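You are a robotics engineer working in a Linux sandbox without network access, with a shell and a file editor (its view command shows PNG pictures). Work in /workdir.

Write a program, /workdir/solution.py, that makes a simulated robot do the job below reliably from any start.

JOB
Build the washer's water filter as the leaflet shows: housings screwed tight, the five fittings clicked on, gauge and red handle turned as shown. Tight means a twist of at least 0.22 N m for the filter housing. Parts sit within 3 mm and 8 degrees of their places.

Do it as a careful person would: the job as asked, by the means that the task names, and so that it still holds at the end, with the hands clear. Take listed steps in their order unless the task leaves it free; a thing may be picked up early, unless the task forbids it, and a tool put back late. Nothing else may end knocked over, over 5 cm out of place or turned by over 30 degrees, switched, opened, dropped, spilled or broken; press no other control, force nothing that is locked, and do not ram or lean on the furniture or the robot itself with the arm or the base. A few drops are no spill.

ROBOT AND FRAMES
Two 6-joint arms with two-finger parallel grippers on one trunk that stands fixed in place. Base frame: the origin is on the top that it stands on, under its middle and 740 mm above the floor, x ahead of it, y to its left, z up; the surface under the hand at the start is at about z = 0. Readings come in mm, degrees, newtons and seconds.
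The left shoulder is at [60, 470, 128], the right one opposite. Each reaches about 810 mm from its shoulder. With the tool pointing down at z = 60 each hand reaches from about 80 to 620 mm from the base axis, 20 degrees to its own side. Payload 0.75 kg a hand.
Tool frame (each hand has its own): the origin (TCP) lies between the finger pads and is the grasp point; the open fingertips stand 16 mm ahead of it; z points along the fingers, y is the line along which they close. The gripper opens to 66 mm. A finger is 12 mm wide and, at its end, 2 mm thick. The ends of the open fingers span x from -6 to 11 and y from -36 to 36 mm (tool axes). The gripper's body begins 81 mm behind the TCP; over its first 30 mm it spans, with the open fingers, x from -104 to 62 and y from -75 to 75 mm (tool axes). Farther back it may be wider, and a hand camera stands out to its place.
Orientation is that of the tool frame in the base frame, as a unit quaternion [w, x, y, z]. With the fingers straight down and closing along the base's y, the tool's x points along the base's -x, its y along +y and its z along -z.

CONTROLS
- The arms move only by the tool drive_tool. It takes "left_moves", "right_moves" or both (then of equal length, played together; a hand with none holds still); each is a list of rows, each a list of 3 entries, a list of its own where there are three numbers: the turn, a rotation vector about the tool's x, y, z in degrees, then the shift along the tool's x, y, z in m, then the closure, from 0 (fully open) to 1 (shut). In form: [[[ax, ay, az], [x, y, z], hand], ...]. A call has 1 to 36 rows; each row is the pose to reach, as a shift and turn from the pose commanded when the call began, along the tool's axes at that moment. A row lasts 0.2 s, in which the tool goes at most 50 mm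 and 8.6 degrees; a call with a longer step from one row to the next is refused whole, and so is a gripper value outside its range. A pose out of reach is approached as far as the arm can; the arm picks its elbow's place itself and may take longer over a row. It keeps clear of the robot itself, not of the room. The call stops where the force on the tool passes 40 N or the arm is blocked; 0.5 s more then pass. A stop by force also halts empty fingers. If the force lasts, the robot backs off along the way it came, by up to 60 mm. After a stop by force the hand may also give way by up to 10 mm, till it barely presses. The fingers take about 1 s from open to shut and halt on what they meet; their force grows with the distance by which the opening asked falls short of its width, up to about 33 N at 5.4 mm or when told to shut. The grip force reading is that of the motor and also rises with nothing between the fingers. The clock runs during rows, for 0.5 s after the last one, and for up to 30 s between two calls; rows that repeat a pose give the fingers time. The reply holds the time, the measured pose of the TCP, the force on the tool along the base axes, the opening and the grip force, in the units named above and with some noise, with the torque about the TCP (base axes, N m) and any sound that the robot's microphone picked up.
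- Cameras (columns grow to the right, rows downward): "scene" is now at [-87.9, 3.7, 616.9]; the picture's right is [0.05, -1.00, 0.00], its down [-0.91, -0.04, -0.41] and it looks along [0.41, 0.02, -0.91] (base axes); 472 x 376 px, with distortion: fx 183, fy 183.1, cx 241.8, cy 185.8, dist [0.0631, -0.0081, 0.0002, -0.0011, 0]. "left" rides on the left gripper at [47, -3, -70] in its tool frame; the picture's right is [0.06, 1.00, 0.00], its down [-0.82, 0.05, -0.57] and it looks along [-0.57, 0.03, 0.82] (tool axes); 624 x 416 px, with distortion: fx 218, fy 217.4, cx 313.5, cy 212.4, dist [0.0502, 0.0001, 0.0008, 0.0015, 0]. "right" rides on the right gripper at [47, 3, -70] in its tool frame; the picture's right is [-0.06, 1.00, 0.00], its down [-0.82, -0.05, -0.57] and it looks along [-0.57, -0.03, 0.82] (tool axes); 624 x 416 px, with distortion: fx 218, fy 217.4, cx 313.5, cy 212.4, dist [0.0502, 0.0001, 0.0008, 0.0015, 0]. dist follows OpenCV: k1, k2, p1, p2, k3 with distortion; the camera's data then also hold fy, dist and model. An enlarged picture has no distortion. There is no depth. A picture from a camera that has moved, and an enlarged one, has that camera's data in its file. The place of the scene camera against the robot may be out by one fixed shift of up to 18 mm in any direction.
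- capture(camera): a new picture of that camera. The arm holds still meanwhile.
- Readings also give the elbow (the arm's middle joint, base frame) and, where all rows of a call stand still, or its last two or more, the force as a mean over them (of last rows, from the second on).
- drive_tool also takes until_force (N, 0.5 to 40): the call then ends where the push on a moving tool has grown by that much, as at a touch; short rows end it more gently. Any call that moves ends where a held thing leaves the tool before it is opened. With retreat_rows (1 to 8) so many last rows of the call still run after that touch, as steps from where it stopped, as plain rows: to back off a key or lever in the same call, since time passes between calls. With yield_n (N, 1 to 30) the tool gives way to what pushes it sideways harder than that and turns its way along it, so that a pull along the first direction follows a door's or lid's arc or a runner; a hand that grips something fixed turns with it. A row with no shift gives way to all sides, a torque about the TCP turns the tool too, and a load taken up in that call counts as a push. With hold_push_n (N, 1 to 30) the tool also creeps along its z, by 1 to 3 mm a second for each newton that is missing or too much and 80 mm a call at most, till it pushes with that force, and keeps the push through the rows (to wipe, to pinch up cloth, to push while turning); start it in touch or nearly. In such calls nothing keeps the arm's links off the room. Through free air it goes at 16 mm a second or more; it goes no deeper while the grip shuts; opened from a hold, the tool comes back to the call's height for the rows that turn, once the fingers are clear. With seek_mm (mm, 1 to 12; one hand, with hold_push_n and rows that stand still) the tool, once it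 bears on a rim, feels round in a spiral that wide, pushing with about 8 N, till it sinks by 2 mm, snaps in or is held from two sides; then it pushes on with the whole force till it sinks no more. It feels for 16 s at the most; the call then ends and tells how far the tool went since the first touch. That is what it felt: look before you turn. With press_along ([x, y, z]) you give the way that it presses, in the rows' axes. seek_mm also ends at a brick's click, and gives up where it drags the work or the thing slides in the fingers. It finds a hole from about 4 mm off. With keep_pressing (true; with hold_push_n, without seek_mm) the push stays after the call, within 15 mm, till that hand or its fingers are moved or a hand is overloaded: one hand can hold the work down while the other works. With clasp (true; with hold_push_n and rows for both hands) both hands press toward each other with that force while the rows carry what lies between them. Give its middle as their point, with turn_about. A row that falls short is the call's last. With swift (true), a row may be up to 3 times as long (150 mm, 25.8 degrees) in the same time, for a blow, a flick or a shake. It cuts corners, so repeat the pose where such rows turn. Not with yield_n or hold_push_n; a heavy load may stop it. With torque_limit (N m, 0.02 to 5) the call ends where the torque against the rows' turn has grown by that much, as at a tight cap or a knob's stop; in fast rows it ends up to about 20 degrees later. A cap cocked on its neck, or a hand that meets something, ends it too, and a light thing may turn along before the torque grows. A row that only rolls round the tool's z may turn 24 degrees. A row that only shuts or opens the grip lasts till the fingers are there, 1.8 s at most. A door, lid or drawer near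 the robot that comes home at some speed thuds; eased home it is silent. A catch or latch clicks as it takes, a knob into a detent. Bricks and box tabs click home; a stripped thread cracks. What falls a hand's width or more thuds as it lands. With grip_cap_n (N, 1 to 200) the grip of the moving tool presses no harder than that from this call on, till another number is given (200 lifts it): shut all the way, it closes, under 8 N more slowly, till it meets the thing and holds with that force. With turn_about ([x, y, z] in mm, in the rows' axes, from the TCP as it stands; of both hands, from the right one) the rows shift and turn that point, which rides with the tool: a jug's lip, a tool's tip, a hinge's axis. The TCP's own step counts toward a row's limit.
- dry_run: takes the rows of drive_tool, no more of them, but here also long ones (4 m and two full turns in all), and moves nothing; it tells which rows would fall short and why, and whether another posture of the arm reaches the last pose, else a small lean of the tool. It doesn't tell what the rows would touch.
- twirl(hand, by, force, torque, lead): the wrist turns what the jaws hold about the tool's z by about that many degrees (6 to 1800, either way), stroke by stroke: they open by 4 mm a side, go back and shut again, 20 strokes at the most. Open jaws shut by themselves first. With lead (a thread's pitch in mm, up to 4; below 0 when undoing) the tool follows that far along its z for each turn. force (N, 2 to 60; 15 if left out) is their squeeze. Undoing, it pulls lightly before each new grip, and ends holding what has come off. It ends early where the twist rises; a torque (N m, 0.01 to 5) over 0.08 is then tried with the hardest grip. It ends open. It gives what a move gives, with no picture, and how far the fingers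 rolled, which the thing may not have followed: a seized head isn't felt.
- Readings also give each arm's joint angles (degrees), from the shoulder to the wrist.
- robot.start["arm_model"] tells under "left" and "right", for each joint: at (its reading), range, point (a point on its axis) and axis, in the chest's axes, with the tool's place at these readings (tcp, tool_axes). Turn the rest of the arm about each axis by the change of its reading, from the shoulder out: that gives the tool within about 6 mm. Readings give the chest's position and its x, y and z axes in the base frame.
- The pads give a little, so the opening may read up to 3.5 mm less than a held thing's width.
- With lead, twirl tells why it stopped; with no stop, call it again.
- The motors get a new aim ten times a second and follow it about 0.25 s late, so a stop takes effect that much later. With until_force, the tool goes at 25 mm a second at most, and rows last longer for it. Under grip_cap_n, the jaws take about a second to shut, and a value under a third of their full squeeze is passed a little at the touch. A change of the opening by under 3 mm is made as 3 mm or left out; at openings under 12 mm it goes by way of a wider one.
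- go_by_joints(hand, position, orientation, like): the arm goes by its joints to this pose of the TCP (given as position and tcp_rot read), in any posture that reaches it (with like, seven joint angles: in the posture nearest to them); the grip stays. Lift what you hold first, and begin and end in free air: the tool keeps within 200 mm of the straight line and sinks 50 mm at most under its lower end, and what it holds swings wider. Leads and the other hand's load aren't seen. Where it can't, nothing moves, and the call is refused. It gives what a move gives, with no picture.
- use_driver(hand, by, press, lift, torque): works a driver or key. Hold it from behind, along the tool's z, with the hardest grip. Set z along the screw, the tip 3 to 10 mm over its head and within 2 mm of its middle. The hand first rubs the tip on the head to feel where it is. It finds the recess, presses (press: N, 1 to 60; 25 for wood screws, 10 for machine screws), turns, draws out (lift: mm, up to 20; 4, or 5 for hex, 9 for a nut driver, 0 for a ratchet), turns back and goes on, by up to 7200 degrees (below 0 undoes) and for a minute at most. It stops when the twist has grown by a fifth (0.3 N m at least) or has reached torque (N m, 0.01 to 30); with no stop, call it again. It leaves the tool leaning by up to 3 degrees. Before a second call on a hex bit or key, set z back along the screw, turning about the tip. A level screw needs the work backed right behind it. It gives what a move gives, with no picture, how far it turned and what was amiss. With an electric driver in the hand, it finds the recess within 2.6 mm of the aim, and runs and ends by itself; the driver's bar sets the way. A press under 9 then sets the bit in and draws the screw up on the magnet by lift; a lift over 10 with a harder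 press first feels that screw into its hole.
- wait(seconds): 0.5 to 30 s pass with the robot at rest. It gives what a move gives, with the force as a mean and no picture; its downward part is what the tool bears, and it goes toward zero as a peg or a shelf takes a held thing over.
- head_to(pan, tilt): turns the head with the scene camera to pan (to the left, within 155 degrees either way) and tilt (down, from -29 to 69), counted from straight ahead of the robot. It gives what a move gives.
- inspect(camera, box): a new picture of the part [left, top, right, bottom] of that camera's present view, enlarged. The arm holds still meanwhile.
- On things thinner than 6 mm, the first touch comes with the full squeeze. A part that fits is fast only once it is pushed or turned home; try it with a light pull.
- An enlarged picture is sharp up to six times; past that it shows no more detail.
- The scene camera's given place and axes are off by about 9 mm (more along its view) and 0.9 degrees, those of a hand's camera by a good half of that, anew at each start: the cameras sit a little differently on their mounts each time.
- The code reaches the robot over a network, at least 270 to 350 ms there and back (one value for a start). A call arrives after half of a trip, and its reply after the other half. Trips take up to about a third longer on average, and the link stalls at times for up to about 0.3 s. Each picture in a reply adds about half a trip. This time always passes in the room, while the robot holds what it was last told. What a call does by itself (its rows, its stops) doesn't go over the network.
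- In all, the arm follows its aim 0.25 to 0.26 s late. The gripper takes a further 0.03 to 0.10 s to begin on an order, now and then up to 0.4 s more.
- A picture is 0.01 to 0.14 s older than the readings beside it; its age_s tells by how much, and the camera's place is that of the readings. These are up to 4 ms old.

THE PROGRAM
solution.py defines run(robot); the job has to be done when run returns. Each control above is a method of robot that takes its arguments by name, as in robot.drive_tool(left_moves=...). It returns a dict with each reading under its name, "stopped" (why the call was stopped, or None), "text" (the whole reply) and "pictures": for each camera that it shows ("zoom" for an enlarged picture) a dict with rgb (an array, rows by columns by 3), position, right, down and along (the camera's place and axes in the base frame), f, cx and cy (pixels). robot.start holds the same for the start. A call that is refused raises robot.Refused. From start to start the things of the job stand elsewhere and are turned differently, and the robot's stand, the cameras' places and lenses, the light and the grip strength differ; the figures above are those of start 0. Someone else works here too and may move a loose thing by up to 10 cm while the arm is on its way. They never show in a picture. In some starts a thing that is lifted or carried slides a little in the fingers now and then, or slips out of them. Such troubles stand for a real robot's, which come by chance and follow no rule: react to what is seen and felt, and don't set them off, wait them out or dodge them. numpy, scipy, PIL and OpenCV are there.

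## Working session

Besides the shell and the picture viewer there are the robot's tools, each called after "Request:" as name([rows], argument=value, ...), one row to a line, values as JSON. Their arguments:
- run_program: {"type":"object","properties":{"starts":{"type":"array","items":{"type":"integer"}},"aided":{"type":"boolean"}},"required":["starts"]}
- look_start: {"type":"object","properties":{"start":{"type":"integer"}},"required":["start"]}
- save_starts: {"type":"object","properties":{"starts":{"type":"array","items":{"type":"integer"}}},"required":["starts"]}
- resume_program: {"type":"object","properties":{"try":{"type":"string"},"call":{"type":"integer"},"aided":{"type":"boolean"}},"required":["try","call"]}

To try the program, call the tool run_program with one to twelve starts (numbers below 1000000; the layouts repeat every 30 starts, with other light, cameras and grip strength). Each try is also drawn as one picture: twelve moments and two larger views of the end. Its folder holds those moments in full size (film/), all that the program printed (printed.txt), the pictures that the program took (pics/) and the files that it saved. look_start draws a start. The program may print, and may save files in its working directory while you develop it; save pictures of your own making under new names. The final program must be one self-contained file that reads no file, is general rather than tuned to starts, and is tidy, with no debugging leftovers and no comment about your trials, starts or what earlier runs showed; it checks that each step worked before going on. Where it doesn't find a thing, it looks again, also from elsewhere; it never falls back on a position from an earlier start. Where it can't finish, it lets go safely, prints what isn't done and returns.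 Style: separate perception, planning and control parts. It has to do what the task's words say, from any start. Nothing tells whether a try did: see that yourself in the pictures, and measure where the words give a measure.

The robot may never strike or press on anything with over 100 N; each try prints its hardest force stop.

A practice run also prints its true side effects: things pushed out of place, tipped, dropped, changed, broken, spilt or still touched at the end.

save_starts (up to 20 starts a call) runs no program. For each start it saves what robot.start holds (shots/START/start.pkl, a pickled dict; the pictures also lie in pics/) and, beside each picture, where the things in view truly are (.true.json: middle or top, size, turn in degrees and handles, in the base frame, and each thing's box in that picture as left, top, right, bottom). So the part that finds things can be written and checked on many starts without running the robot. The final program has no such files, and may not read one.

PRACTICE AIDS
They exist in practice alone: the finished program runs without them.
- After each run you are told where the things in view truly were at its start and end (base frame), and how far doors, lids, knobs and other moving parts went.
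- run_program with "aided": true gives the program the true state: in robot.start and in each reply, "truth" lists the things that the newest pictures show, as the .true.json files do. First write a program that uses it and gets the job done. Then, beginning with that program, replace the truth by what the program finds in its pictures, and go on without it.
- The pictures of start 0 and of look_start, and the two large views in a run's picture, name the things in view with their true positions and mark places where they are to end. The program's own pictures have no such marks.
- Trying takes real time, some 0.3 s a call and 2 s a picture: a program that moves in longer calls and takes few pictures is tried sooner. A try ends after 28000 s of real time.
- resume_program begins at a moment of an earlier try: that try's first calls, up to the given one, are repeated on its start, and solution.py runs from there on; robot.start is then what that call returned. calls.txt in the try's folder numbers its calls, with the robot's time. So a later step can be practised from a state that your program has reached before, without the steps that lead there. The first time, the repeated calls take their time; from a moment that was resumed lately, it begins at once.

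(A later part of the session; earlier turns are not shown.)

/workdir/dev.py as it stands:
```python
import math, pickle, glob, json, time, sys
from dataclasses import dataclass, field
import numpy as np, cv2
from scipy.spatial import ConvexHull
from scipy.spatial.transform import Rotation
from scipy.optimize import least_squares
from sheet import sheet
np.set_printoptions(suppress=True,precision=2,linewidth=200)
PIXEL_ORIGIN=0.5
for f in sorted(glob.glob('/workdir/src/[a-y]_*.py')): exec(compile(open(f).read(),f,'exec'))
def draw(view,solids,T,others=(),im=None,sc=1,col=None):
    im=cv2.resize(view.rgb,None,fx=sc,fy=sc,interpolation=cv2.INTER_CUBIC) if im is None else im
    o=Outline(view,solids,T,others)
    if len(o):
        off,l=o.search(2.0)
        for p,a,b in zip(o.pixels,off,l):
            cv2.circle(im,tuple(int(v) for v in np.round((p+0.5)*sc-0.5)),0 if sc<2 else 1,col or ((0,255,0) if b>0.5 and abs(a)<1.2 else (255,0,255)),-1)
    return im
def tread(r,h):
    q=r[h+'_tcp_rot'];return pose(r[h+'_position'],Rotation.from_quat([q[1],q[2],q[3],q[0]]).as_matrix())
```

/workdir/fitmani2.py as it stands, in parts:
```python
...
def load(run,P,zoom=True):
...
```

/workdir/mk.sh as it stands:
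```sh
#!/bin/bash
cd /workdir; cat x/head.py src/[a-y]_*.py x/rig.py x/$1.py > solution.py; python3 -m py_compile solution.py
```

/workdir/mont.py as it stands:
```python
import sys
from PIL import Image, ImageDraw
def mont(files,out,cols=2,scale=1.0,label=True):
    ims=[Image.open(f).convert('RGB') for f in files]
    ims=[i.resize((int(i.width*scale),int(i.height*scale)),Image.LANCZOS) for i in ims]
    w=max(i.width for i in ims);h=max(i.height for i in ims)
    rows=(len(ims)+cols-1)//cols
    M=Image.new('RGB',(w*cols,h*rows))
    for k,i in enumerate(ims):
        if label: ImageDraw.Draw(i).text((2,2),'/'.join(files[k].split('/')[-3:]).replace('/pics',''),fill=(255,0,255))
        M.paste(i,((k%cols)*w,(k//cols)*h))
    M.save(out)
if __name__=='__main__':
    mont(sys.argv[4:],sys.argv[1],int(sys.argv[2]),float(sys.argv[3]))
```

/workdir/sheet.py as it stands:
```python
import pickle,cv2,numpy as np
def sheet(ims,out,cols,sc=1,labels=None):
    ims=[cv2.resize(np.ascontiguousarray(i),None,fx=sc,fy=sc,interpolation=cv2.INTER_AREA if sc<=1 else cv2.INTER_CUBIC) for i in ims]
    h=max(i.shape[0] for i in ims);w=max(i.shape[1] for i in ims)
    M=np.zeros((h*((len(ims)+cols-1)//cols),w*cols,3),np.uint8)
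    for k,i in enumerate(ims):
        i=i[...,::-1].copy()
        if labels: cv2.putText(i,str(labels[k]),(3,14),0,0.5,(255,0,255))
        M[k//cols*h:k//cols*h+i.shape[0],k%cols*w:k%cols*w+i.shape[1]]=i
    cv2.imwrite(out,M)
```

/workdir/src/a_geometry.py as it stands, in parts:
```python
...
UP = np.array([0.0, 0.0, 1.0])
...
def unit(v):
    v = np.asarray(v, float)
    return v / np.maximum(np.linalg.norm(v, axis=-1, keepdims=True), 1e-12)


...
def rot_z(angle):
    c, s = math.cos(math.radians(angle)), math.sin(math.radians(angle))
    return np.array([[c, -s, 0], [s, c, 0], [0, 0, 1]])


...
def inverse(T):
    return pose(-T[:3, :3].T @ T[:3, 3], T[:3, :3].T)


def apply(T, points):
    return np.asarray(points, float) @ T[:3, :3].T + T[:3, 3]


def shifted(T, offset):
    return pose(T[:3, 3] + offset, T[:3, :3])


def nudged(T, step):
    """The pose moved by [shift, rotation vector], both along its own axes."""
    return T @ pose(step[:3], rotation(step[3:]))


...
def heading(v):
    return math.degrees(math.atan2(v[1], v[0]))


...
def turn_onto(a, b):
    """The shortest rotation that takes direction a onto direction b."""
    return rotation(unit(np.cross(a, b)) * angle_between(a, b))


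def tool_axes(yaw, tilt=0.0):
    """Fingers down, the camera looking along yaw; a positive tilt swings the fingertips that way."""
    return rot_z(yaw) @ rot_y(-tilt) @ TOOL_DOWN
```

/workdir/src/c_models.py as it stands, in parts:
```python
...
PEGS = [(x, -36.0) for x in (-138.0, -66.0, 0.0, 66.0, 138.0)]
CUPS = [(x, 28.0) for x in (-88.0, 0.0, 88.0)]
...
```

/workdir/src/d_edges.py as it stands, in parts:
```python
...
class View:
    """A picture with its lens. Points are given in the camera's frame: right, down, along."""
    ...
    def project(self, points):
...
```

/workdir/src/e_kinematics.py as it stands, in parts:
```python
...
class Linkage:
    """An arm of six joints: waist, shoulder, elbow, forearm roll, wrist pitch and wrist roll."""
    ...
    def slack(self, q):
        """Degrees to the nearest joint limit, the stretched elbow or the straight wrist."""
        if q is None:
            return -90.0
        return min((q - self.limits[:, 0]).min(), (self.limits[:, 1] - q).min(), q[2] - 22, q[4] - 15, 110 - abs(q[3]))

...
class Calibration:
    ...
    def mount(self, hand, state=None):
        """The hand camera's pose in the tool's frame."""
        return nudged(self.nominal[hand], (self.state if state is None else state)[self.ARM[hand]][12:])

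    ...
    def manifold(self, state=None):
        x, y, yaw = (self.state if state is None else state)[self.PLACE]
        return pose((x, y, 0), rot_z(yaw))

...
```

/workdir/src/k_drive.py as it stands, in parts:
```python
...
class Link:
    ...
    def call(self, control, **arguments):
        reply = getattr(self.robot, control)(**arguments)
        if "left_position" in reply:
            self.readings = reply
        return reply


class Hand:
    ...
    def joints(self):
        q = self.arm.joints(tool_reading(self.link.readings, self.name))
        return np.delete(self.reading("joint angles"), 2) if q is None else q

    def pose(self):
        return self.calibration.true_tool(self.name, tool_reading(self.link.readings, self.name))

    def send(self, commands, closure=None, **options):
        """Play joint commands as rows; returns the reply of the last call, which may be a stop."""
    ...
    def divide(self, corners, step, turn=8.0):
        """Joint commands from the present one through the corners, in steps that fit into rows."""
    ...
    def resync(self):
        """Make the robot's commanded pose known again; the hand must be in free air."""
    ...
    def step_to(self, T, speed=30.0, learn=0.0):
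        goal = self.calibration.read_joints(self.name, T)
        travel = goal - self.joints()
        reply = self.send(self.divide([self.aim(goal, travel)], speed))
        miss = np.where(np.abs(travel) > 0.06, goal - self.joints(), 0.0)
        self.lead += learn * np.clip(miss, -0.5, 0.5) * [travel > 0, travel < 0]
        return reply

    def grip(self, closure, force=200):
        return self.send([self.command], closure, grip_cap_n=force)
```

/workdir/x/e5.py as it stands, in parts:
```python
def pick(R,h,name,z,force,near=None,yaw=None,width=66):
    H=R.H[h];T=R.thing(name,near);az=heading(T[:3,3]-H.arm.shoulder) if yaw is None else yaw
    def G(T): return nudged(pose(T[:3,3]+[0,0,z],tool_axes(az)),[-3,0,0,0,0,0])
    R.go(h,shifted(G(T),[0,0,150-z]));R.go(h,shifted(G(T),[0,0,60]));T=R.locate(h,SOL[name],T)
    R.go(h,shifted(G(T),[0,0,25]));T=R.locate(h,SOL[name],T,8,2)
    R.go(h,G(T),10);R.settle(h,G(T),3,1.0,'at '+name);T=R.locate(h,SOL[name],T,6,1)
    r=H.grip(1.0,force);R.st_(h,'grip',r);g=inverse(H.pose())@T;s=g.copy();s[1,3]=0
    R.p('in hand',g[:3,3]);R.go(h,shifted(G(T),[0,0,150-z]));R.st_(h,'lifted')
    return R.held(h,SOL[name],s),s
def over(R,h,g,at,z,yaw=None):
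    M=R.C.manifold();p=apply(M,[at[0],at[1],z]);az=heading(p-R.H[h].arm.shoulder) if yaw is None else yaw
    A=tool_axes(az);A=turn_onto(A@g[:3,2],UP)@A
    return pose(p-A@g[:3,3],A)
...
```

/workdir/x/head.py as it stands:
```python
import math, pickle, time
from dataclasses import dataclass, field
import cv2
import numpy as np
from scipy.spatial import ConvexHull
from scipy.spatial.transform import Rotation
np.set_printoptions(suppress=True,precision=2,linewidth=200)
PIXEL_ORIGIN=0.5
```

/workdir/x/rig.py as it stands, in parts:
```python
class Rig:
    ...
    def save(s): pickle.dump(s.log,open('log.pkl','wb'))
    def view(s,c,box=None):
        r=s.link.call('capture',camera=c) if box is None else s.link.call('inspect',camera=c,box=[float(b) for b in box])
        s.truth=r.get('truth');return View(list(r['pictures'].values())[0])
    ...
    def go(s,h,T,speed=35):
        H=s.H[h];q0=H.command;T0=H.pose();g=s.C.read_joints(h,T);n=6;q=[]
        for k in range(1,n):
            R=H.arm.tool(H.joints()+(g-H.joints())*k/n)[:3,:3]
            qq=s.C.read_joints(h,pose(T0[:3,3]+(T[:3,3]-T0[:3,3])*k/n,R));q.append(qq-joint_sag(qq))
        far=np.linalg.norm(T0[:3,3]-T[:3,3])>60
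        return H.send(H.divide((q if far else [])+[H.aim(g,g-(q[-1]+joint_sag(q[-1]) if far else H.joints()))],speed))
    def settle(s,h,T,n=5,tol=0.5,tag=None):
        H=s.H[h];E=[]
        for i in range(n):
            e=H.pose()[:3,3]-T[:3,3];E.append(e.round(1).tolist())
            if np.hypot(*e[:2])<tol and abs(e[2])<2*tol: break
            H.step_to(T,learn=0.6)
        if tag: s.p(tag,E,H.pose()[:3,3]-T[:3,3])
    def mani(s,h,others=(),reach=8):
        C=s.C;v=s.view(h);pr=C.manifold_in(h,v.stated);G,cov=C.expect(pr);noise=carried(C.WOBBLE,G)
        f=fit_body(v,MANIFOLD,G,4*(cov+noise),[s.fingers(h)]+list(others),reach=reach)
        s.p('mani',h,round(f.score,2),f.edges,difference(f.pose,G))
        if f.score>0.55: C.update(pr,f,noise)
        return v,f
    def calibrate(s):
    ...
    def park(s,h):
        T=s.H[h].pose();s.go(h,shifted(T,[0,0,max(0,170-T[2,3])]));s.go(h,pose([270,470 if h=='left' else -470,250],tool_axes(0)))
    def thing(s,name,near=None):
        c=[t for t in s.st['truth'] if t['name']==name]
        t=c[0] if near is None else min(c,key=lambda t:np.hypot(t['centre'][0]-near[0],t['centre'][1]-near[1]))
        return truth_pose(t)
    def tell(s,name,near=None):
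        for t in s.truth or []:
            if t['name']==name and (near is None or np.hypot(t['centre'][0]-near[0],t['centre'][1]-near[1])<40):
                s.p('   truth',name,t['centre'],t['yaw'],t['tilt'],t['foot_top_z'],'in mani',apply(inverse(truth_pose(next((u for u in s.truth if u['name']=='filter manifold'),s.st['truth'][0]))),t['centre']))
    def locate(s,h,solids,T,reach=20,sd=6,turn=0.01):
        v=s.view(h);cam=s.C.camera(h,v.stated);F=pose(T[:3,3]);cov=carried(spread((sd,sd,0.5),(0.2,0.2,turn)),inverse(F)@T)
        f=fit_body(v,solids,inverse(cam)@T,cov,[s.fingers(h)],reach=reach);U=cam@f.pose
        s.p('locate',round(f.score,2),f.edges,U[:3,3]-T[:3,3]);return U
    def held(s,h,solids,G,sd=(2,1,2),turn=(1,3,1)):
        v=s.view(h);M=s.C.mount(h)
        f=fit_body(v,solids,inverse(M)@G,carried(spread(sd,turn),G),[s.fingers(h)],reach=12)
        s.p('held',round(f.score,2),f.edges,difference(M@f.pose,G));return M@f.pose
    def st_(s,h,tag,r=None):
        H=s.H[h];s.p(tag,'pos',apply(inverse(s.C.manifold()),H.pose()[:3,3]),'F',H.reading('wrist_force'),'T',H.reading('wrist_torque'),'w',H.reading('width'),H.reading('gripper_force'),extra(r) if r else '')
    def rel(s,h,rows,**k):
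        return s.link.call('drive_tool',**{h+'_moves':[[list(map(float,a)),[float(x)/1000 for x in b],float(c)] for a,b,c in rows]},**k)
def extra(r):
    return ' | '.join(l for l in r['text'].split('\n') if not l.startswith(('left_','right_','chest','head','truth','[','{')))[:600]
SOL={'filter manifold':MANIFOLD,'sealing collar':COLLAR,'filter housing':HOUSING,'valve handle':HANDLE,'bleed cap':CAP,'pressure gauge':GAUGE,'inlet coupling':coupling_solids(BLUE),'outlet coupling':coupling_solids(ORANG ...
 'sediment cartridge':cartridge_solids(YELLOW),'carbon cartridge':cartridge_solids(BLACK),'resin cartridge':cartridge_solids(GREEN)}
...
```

```bash
cd /workdir; cat > t1.py <<'EOF'
from dev import *
D=pickle.load(open('runs/010_start0/data.pkl','rb'));ims=[]
for pic,T,q in D[::2]:
    v=View(pic);im=cv2.resize((255*(v.rgb/255.)**0.55).astype(np.uint8),None,fx=1.3,fy=1.3);X=inverse(v.stated)@T
    P=lambda p:tuple(int(a) for a in v.project(apply(X,p))*1.3)
    ax=0 if abs(unit(X[:3,3])@X[:3,1])>0.6 else 1
    for z in range(-300,1,50):
        for a in range(-100,101,50):
            p=[a,0,z] if ax==0 else [0,a,z]
            cv2.circle(im,P(p),2,(255,0,0) if a==0 else ((0,255,0) if a>0 else (0,0,255)),-1)
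    ims.append(im)
sheet(ims,'v/a.png',2,1)
EOF
python3 t1.py
```

```text
(no output)
```

View /workdir/v/a.png

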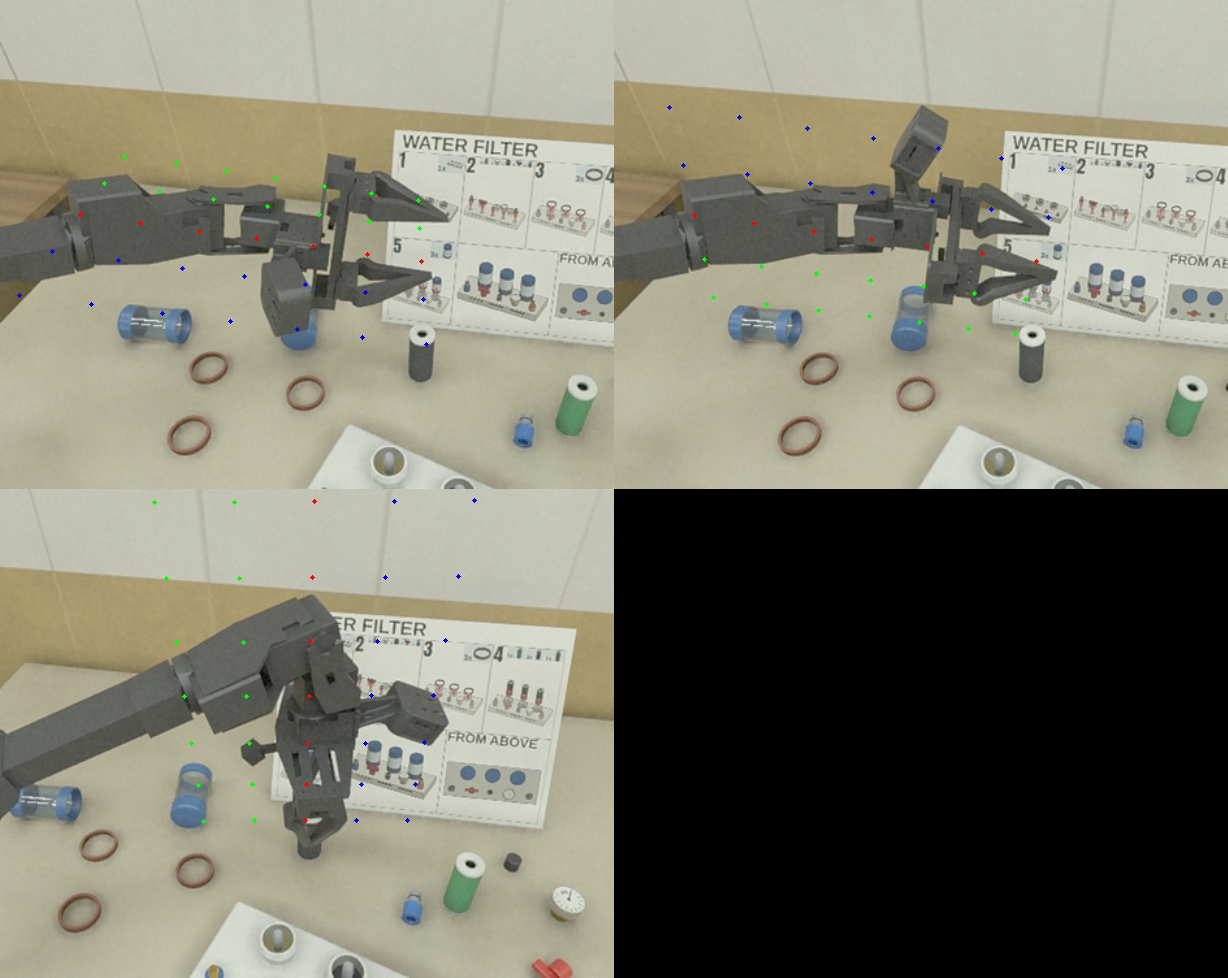

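```bash
cd /workdir; for d in runs/00[2-5]*; do echo $d; ls $d/pics/*.png | xargs -n1 basename | tr '\n' ' '; echo; done
```

```text
runs/002_start1
000_left.png 000_right.png 000_scene.png 
runs/003_start0
000_left.png 000_right.png 000_scene.png 005_scene.png 006_zoom.png 007_zoom.png 008_zoom.png 009_zoom.png 010_zoom.png 012_scene.png 013_zoom.png 014_zoom.png 015_zoom.png 
runs/004_start0
000_left.png 000_right.png 000_scene.png 004_right.png 006_zoom.png 007_zoom.png 008_zoom.png 009_zoom.png 011_right.png 012_zoom.png 013_zoom.png 016_right.png 017_zoom.png 018_zoom.png 021_right.png 022_zoom.png 023_zoom.png 027_right.png 028_zoom.png 029_zoom.png 
runs/005_start0
000_left.png 000_right.png 000_scene.png 004_scene.png 005_zoom.png 007_right.png 010_right.png 012_right.png 015_right.png 016_zoom.png 018_right.png 021_right.png 023_right.png 026_right.png 027_zoom.png 029_right.png 032_right.png 034_right.png 037_right.png 038_zoom.png 040_right.png 043_right.png 045_right.png 048_right.png 049_zoom.png 051_right.png 054_right.png 056_right.png 059_right.png 060_zoom.png 062_right.png 065_right.png 069_left.png 071_left.png 074_left.png 076_left.png 077_zoom.png 080_left.png 082_left.png 085_left.png 087_left.png 088_zoom.png 091_left.png 093_left.png 096_left.png 098_left.png 099_zoom.png 101_left.png 104_left.png 106_left.png 109_left.png 110_zoom.png 112_left.png 115_left.png 117_left.png 120_left.png 121_zoom.png 123_left.png 126_left.png 
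runs/005_start13
000_left.png 000_right.png 000_scene.png 005_scene.png 006_zoom.png 008_right.png 011_right.png 013_right.png 016_right.png 017_zoom.png 019_right.png 022_right.png 024_right.png 027_right.png 028_zoom.png 030_right.png 033_right.png 035_right.png 038_right.png 039_zoom.png 041_right.png 044_right.png 046_right.png 049_right.png 050_zoom.png 052_right.png 055_right.png 057_right.png 060_right.png 061_zoom.png 063_right.png 066_right.png 069_left.png 072_left.png 074_left.png 077_left.png 078_zoom.png 080_left.png 083_left.png 086_left.png 088_left.png 089_zoom.png 092_left.png 094_left.png 097_left.png 099_left.png 100_zoom.png 102_left.png 105_left.png 107_left.png 110_left.png 111_zoom.png 113_left.png 116_left.png 118_left.png 121_left.png 122_zoom.png 124_left.png 127_left.png 
runs/005_start7
000_left.png 000_right.png 000_scene.png 005_scene.png 006_zoom.png 008_right.png 011_right.png 013_right.png 016_right.png 017_zoom.png 019_right.png 022_right.png 024_right.png 027_right.png 028_zoom.png 030_right.png 033_right.png 035_right.png 038_right.png 039_zoom.png 041_right.png 044_right.png 046_right.png 049_right.png 050_zoom.png 052_right.png 055_right.png 057_right.png 060_right.png 061_zoom.png 063_right.png 066_right.png 070_left.png 072_left.png 075_left.png 077_left.png 078_zoom.png 081_left.png 083_left.png 086_left.png 088_left.png 089_zoom.png 092_left.png 094_left.png 096_left.png 099_left.png 100_zoom.png 102_left.png 105_left.png 107_left.png 110_left.png 111_zoom.png 113_left.png 115_left.png 118_left.png 120_left.png 121_zoom.png 124_left.png 126_left.png 
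```

```bash
cd /workdir/runs/004_start0/pics; python3 /workdir/mont.py /workdir/v/a.png 2 1 006_zoom.png 007_zoom.png 008_zoom.png 009_zoom.png
```

```text
(no output)
```

View /workdir/v/a.png

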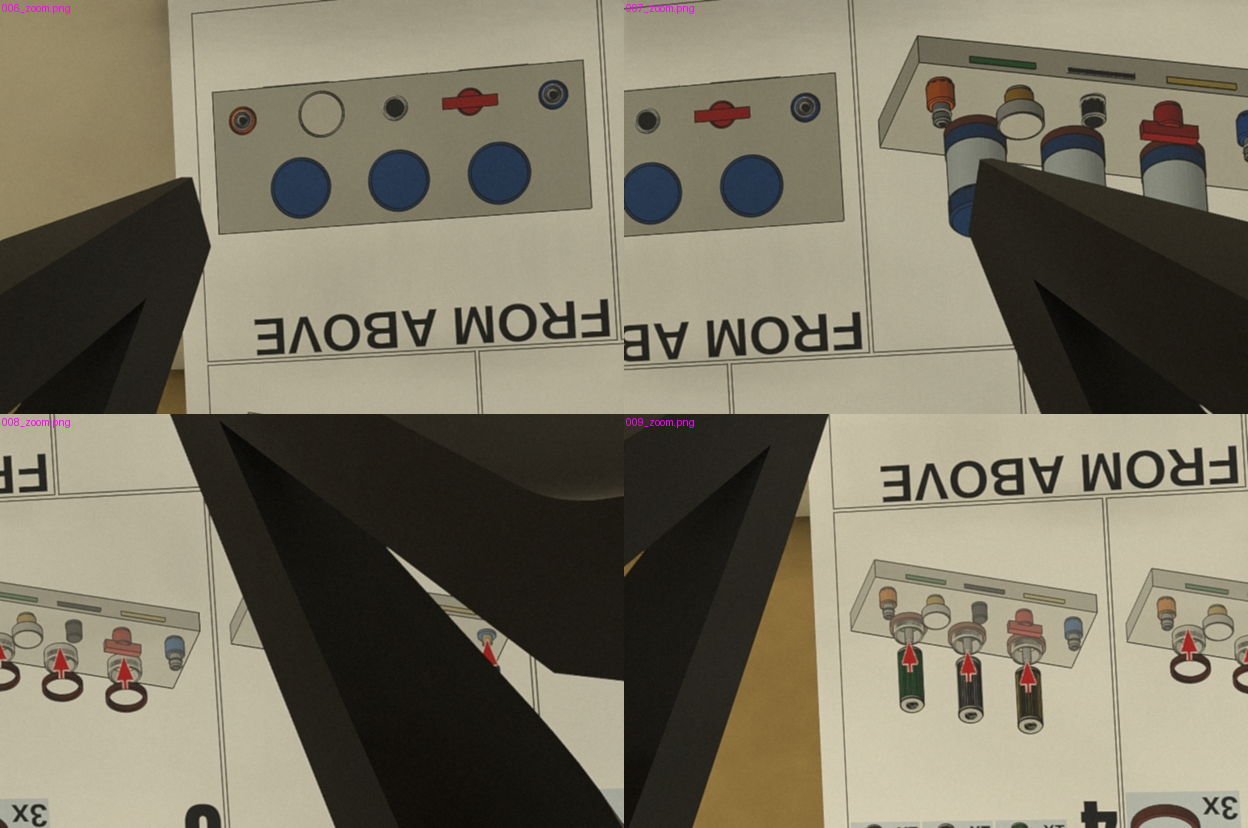

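```bash
cd /workdir; cat > t1.py <<'EOF'
from dev import *
for n in range(20):
    T=json.load(open(glob.glob(f'shots/{n}/pics/*scene*.true.json')[0]));T=T if isinstance(T,list) else T['things']
    m=[t for t in T if 'manifold' in t['name']][0];M=pose(m['centre'],rot_z(m['yaw']));l=[t for t in T if 'leaflet' in t['name']][0]
    def d(at):
        p=apply(M,[*at,0]);a=[np.hypot(p[0]-60,p[1]-s) for s in(470,-470)];return '%s%d'%('LR'[np.argmin(a)],min(a))
    far=sorted([(int(min(np.hypot(t['centre'][0]-60,t['centre'][1]-s) for s in(470,-470))),t['name'][:9]) for t in T if t is not m and t is not l])
    print(n,m['centre'][:2],m['yaw'],[d(a) for a in CUPS],[d(a) for a in PEGS],far[0],far[-1],l['centre'][:2],l['yaw'],len(T))
EOF
python3 t1.py
```

```text
0 [209.0, 7.0] -107.0 ['L436', 'R500', 'R412'] ['L355', 'L411', 'L466', 'R434', 'R363'] (191, 'filter ho') (547, 'carbon ca') [623.0, -65.0] -89.0 16
1 [217.0, -10.0] -97.0 ['L441', 'R492', 'R408'] ['L365', 'L430', 'R479', 'R414', 'R343'] (165, 'sealing c') (540, 'carbon ca') [636.0, 137.0] -97.0 16
2 [262.0, -61.0] -83.0 ['L491', 'R472', 'R404'] ['L425', 'L495', 'R437', 'R381', 'R324'] (179, 'outlet co') (566, 'sealing c') [643.0, 28.0] -83.0 16
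3 [229.0, 99.0] -91.0 ['L346', 'L420', 'L499'] ['L268', 'L332', 'L393', 'L455', 'R450'] (157, 'sealing c') (528, 'inlet cou') [625.0, 23.0] -77.0 16
4 [147.0, -10.0] -95.0 ['L413', 'R471', 'R385'] ['L345', 'L415', 'R465', 'R399', 'R328'] (197, 'filter ho') (558, 'valve han') [669.0, -155.0] -95.0 16
5 [272.0, 35.0] -92.0 ['L424', 'L497', 'R478'] ['L346', 'L408', 'L468', 'R473', 'R406'] (200, 'sealing c') (576, 'sealing c') [673.0, -48.0] -89.0 16
6 [206.0, -45.0] -84.0 ['L455', 'R461', 'R386'] ['L393', 'L464', 'R435', 'R374', 'R310'] (184, 'sealing c') (519, 'filter ho') [575.0, -15.0] -102.0 16
7 [275.0, -26.0] -90.0 ['L474', 'R506', 'R431'] ['L400', 'L465', 'R478', 'R418', 'R354'] (183, 'filter ho') (529, 'filter ho') [625.0, 49.0] -94.0 16
8 [277.0, -76.0] -90.0 ['L519', 'R463', 'R391'] ['L446', 'R494', 'R433', 'R374', 'R313'] (159, 'bleed cap') (565, 'valve han') [673.0, -33.0] -100.0 16
9 [301.0, -68.0] -88.0 ['L521', 'R484', 'R416'] ['L448', 'R508', 'R450', 'R393', 'R336'] (147, 'sediment ') (562, 'sealing c') [658.0, -157.0] -90.0 16
10 [154.0, 10.0] 82.0 ['R400', 'L460', 'L377'] ['R355', 'R426', 'L482', 'L423', 'L360'] (160, 'sealing c') (493, 'filter ho') [570.0, -101.0] -86.0 16
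11 [260.0, 1.0] -94.0 ['L449', 'R521', 'R441'] ['L371', 'L434', 'L494', 'R437', 'R369'] (152, 'carbon ca') (605, 'filter ho') [624.0, 98.0] -90.0 16
12 [275.0, -72.0] -97.0 ['L523', 'R463', 'R385'] ['L446', 'R503', 'R440', 'R377', 'R311'] (165, 'pressure ') (622, 'filter ho') [676.0, 2.0] -95.0 16
13 [251.0, 2.0] -91.0 ['L439', 'L517', 'R440'] ['L365', 'L430', 'L492', 'R434', 'R367'] (152, 'filter ho') (513, 'filter ho') [612.0, -47.0] -73.0 16
14 [318.0, -29.0] -100.0 ['L514', 'R521', 'R441'] ['L433', 'L487', 'R499', 'R436', 'R369'] (185, 'carbon ca') (522, 'outlet co') [680.0, 38.0] -83.0 16
15 [252.0, 100.0] -88.0 ['L355', 'L429', 'L508'] ['L278', 'L341', 'L402', 'L464', 'R459'] (153, 'filter ho') (571, 'sealing c') [608.0, 73.0] -106.0 16
16 [169.0, -67.0] 103.0 ['R327', 'R405', 'L461'] ['R327', 'R381', 'R435', 'L482', 'L410'] (156, 'inlet cou') (588, 'outlet co') [677.0, 34.0] -95.0 16
17 [295.0, -24.0] -89.0 ['L482', 'R518', 'R445'] ['L407', 'L472', 'R487', 'R428', 'R367'] (157, 'bleed cap') (581, 'outlet co') [674.0, -151.0] -82.0 16
18 [245.0, 58.0] -30.0 ['L365', 'L435', 'L512'] ['L377', 'L424', 'L473', 'R515', 'R514'] (152, 'sealing c') (622, 'resin car') [663.0, -61.0] -81.0 16
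19 [296.0, -66.0] -90.0 ['L520', 'R482', 'R411'] ['L445', 'L510', 'R450', 'R392', 'R332'] (201, 'filter ho') (637, 'filter ho') [686.0, 54.0] -87.0 16
```

```bash
cd /workdir; python3 - <<'EOF'
s=open('x/e5.py').read()
head=s[:s.index('def run')]
head=head.replace("def pick(R,h,name,z,force,near=None,yaw=None,width=66):","def pick(R,h,name,z,force,near=None,yaw=None,closure=1.0,T=None):").replace("T=R.thing(name,near);","T=R.thing(name,near) if T is None else T;").replace("H.grip(1.0,force)","H.grip(closure,force)")
open('x/common.py','w').write(head+'''
def stand(R,h,name,s,alpha,spot,psi,near=None,force=200):
    H=R.H[h];T=R.thing(name,near)
    def G(T):
        d=T[:3,2];A=tool_axes(heading(-d),alpha) if alpha>0 else tool_axes(heading(d),alpha)
        return nudged(pose(apply(T,[0,0,s]),A),[-3,0,-8 if 'hous' not in name else 0,0,0,0])
    R.go(h,shifted(G(T),[0,0,130]));R.go(h,shifted(G(T),[0,0,70]));T=R.locate(h,SOL[name],T,20,6,5)
    R.go(h,shifted(G(T),[0,0,40]));T=R.locate(h,SOL[name],T,8,2,2)
    R.go(h,G(T),10);R.settle(h,G(T),3,1.0,'at '+name);T=R.locate(h,SOL[name],T,6,1,1)
    r=H.grip(1.0,force);R.st_(h,'grip',r);g=inverse(H.pose())@T;R.p('in hand',g[:3,3],g[:3,2])
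    R.go(h,shifted(G(T),[0,0,120]));g=R.held(h,SOL[name],g,(2,2,2),(2,3,2))
    beta=alpha-90 if alpha>0 else 90+alpha
    A=tool_axes(psi,beta);A=turn_onto(A@g[:3,2],UP)@A
    def P(z): return pose(np.r_[spot,z]-A@g[:3,3],A)
    R.p('slack',H.arm.slack(H.arm.joints(P(0))),H.arm.joints(P(0)))
    H.send(H.divide([H.arm.joints(P(110))],30));R.go(h,P(30));g=R.held(h,SOL[name],g,(2,2,2),(2,3,2));R.tell(name,spot)
    R.go(h,P(6),10)
    for z in(3,0,-2):
        r=H.step_to(P(z));R.st_(h,'down %d'%z,r);R.p('     mouth',(H.pose()@g)[:3,3],(H.pose()@g)[:3,2])
    R.view(h);R.tell(name,spot);r=H.grip(0.0);R.st_(h,'open',r);R.view(h);R.tell(name,spot)
    R.go(h,nudged(H.pose(),[0,0,-45,0,0,0]),10);R.go(h,shifted(H.pose(),[0,0,100]));R.view(h);R.tell(name,spot)
    return pose(np.r_[spot,0],rot_z(heading((A@g[:3,:3])[:,0])))
def mouth(R,h,g): R.p('     mouth',(inverse(R.C.manifold())@R.H[h].pose()@g)[:3,3])
def lower(R,h,g,at,zs,name,yaw=None):
    H=R.H[h];R.go(h,over(R,h,g,at,zs[0],yaw));R.mani(h,[(SOL[name],inverse(R.C.mount(h))@g)])
    T=over(R,h,g,at,zs[1],yaw);R.go(h,T,10);R.settle(h,T,4,0.7,'over')
    for zz in zs[2:]:
        r=H.step_to(over(R,h,g,at,zz,yaw),learn=0.0);R.st_(h,'down %d'%zz,r);mouth(R,h,g)
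def push(R,h,g,ns):
    for n in ns:
        r=R.rel(h,[[[0,0,0],[0,0,0],R.H[h].closure]]*8,hold_push_n=n);R.st_(h,'push %d'%n,r);mouth(R,h,g)
def leave(R,h,up=60):
    r=R.rel(h,[[[0,0,0],[0,0,0],0]],grip_cap_n=200);R.st_(h,'open',r)
    R.rel(h,[[[0,0,0],[0,0,-z],0] for z in np.linspace(10,up,5)]);R.H[h].closure=0;R.H[h].resync()
''')
EOF
sed -i 's#x/rig.py x/\$1.py#x/rig.py x/common.py x/$1.py#' mk.sh
sed -i "s/if not l.startswith(('left_','right_',/if not l.startswith(('left','right','time_s',/" x/rig.py
cat > x/e7.py <<'EOF'
def run(robot):
    R=Rig(robot);R.calibrate()
    try:
        h='left';H=R.H[h];name='sealing collar'
        g,s=pick(R,h,name,18,200,near=(370,223),closure=1-49/66);g=pose(g[:3,3],s[:3,:3])
        lower(R,h,g,CUPS[0],[90,61,53,45,37,34],name);H.grip(0.0);R.go(h,shifted(H.pose(),[0,0,60]),10);R.view(h);R.tell(name,(261,84))
        name='carbon cartridge';g,s=pick(R,h,name,80,200);g=pose(g[:3,3],s[:3,:3])
        lower(R,h,g,CUPS[0],[90,72,64,56,50,44,40],name);R.view(h);R.tell(name);push(R,h,g,(5,10,20));R.view(h);R.tell(name);leave(R,h)
        name='filter housing';T=stand(R,h,name,62,-25,(370,223),-40,near=(489,262))
        g,s=pick(R,h,name,66,200,T=T);g=pose(g[:3,3],s[:3,:3]);R.go(h,shifted(H.pose(),[0,0,65]))
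        R.go(h,over(R,h,g,CUPS[0],145));R.settle(h,over(R,h,g,CUPS[0],140),3,1.5)
        for z in (120,100): R.go(h,over(R,h,g,CUPS[0],z),10)
        lower(R,h,g,CUPS[0],[80,62,58,55,52],name);R.view(h);R.tell(name,(261,84));push(R,h,g,(5,));R.view(h);R.tell(name,(261,84))
        R.p('CALL',len(R.log))
        for i in range(8):
            r=R.link.call('twirl',hand=h,by=180,force=25,torque=0.3,lead=3);R.st_(h,'twirl',r);mouth(R,h,g);R.view(h);R.tell(name,(261,84));R.tell('filter manifold')
        leave(R,h);R.park(h)
        h='right'
        stand(R,h,'inlet coupling',12,48,(340,-150),-180)
        stand(R,h,'valve handle',24,-42,(200,-330),30)
    finally: R.save()
EOF
./mk.sh e7; python3 - <<'EOF'
from dev import *
st=pickle.load(open('shots/0/start.pkl','rb'));A=Linkage(st,'right');L=Linkage(st,'left')
for psi in range(-180,180,30): print(psi,A.slack(A.joints(pose((340,-150,15),tool_axes(psi,-42)))).__round__(0),A.slack(A.joints(pose((200,-330,25),tool_axes(psi,48)))).__round__(0),L.slack(L.joints(pose((370,223,62),tool_axes(psi,65)))).__round__(0))
print(A.slack(A.joints(pose((360,-81,15),tool_axes(172,48)))),A.slack(A.joints(pose((360,-81,15),tool_axes(-8,-42)))),A.slack(A.joints(pose((257,-341,15),tool_axes(139,48)))),A.slack(A.joints(pose((257,-341,15),tool_axes(-41,-42)))),A.slack(A.joints(pose((295,-249,15),tool_axes(133,-42)))),L.slack(L.joints(pose((470,262,27),tool_axes(189,-25)))))
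EOF
```

```text
-180 27.0 10.0 1.0
-150 3.0 0.0 21.0
-120 -7.0 0.0 37.0
-90 21.0 10.0 25.0
-60 44.0 18.0 -19.0
-30 34.0 22.0 -48.0
0 25.0 14.0 9.0
30 15.0 1.0 37.0
60 14.0 1.0 30.0
90 23.0 14.0 9.0
120 32.0 22.0 -8.0
150 41.0 18.0 -12.0
10.128316349700782 14.378566110826952 19.964606176098954 46.675809436424885 50.89039200922318 22.212678614838055
```

```bash
cd /workdir; sed -i "s/(370,223),-40,near/(370,223),-110,near/; s/(340,-150),-180)/(290,-160),150)/; s/(200,-330),30)/(300,-250),-40)/" x/e7.py; ./mk.sh e7
```

```text
(no output)
```

Request:
run_program(starts=[0], aided=true)

```text
start 0: the program ran to its end; ended at 743 s after 223 calls; force stops 1, the hardest at 51 N; side effects: none; picture: runs/011_start0/film.png
truly, at the start (base frame, mm): filter manifold middle [209.0, 7.0, 34.0], turned -107.0 degrees; sealing collar middle [389.0, 377.0, 5.0], turned -160.0 degrees; sediment cartridge middle [129.0, -248.0, 46.0], turned 86.0 degrees; sealing collar middle [281.0, 355.0, 5.0], turned -132.0 degrees; carbon cartridge middle [432.0, 68.0, 46.0], turned -35.0 degrees; sealing collar middle [370.0, 223.0, 5.0], turned 127.0 degrees; resin cartridge middle [380.0, -140.0, 46.0], turned 62.0 degrees; filter housing middle [489.0, 262.0, 27.0], turned 9.0 degrees; filter housing middle [80.0, 280.0, 27.0], turned -42.0 degrees; filter housing middle [439.0, 482.0, 27.0], turned -87.0 degrees; inlet coupling middle [360.0, -81.0, 13.0], turned -8.0 degrees; outlet coupling middle [257.0, -341.0, 13.0], turned -41.0 degrees; valve handle middle [295.0, -249.0, 12.0], turned -137.0 degrees; bleed cap middle [456.0, -222.0, 10.0], turned -34.0 degrees; pressure gauge middle [389.0, -276.0, 17.0], turned 112.0 degrees; filter leaflet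 middle [623.0, -65.0, 133.0], turned -89.0 degrees
truly, at the end (base frame, mm): filter manifold middle [231.0, 5.0, 34.0], turned -114.0 degrees; sealing collar middle [389.0, 377.0, 5.0], turned -160.0 degrees; sediment cartridge middle [129.0, -248.0, 46.0], turned 86.0 degrees; sealing collar middle [281.0, 355.0, 5.0], turned -132.0 degrees; carbon cartridge middle [292.0, 76.0, 81.0], turned -54.0 degrees; sealing collar middle [362.0, 226.0, 5.0], turned 128.0 degrees; resin cartridge middle [372.0, -154.0, 46.0], turned 61.0 degrees; filter housing middle [293.0, 74.0, 97.0], turned 11.0 degrees; filter housing middle [80.0, 280.0, 27.0], turned -42.0 degrees; filter housing middle [439.0, 482.0, 27.0], turned -87.0 degrees; inlet coupling middle [285.0, -162.0, 21.0], turned 147.0 degrees; outlet coupling middle [257.0, -341.0, 13.0], turned -41.0 degrees; valve handle middle [300.0, -245.0, 12.0], turned -137.0 degrees; bleed cap middle [456.0, -222.0, 10.0], turned -34.0 degrees; pressure gauge middle [389.0, -276.0, 17.0], turned 112.0 degrees; filter leaflet middle [623.0, -65.0, 133.0], turned -89.0 degrees
```

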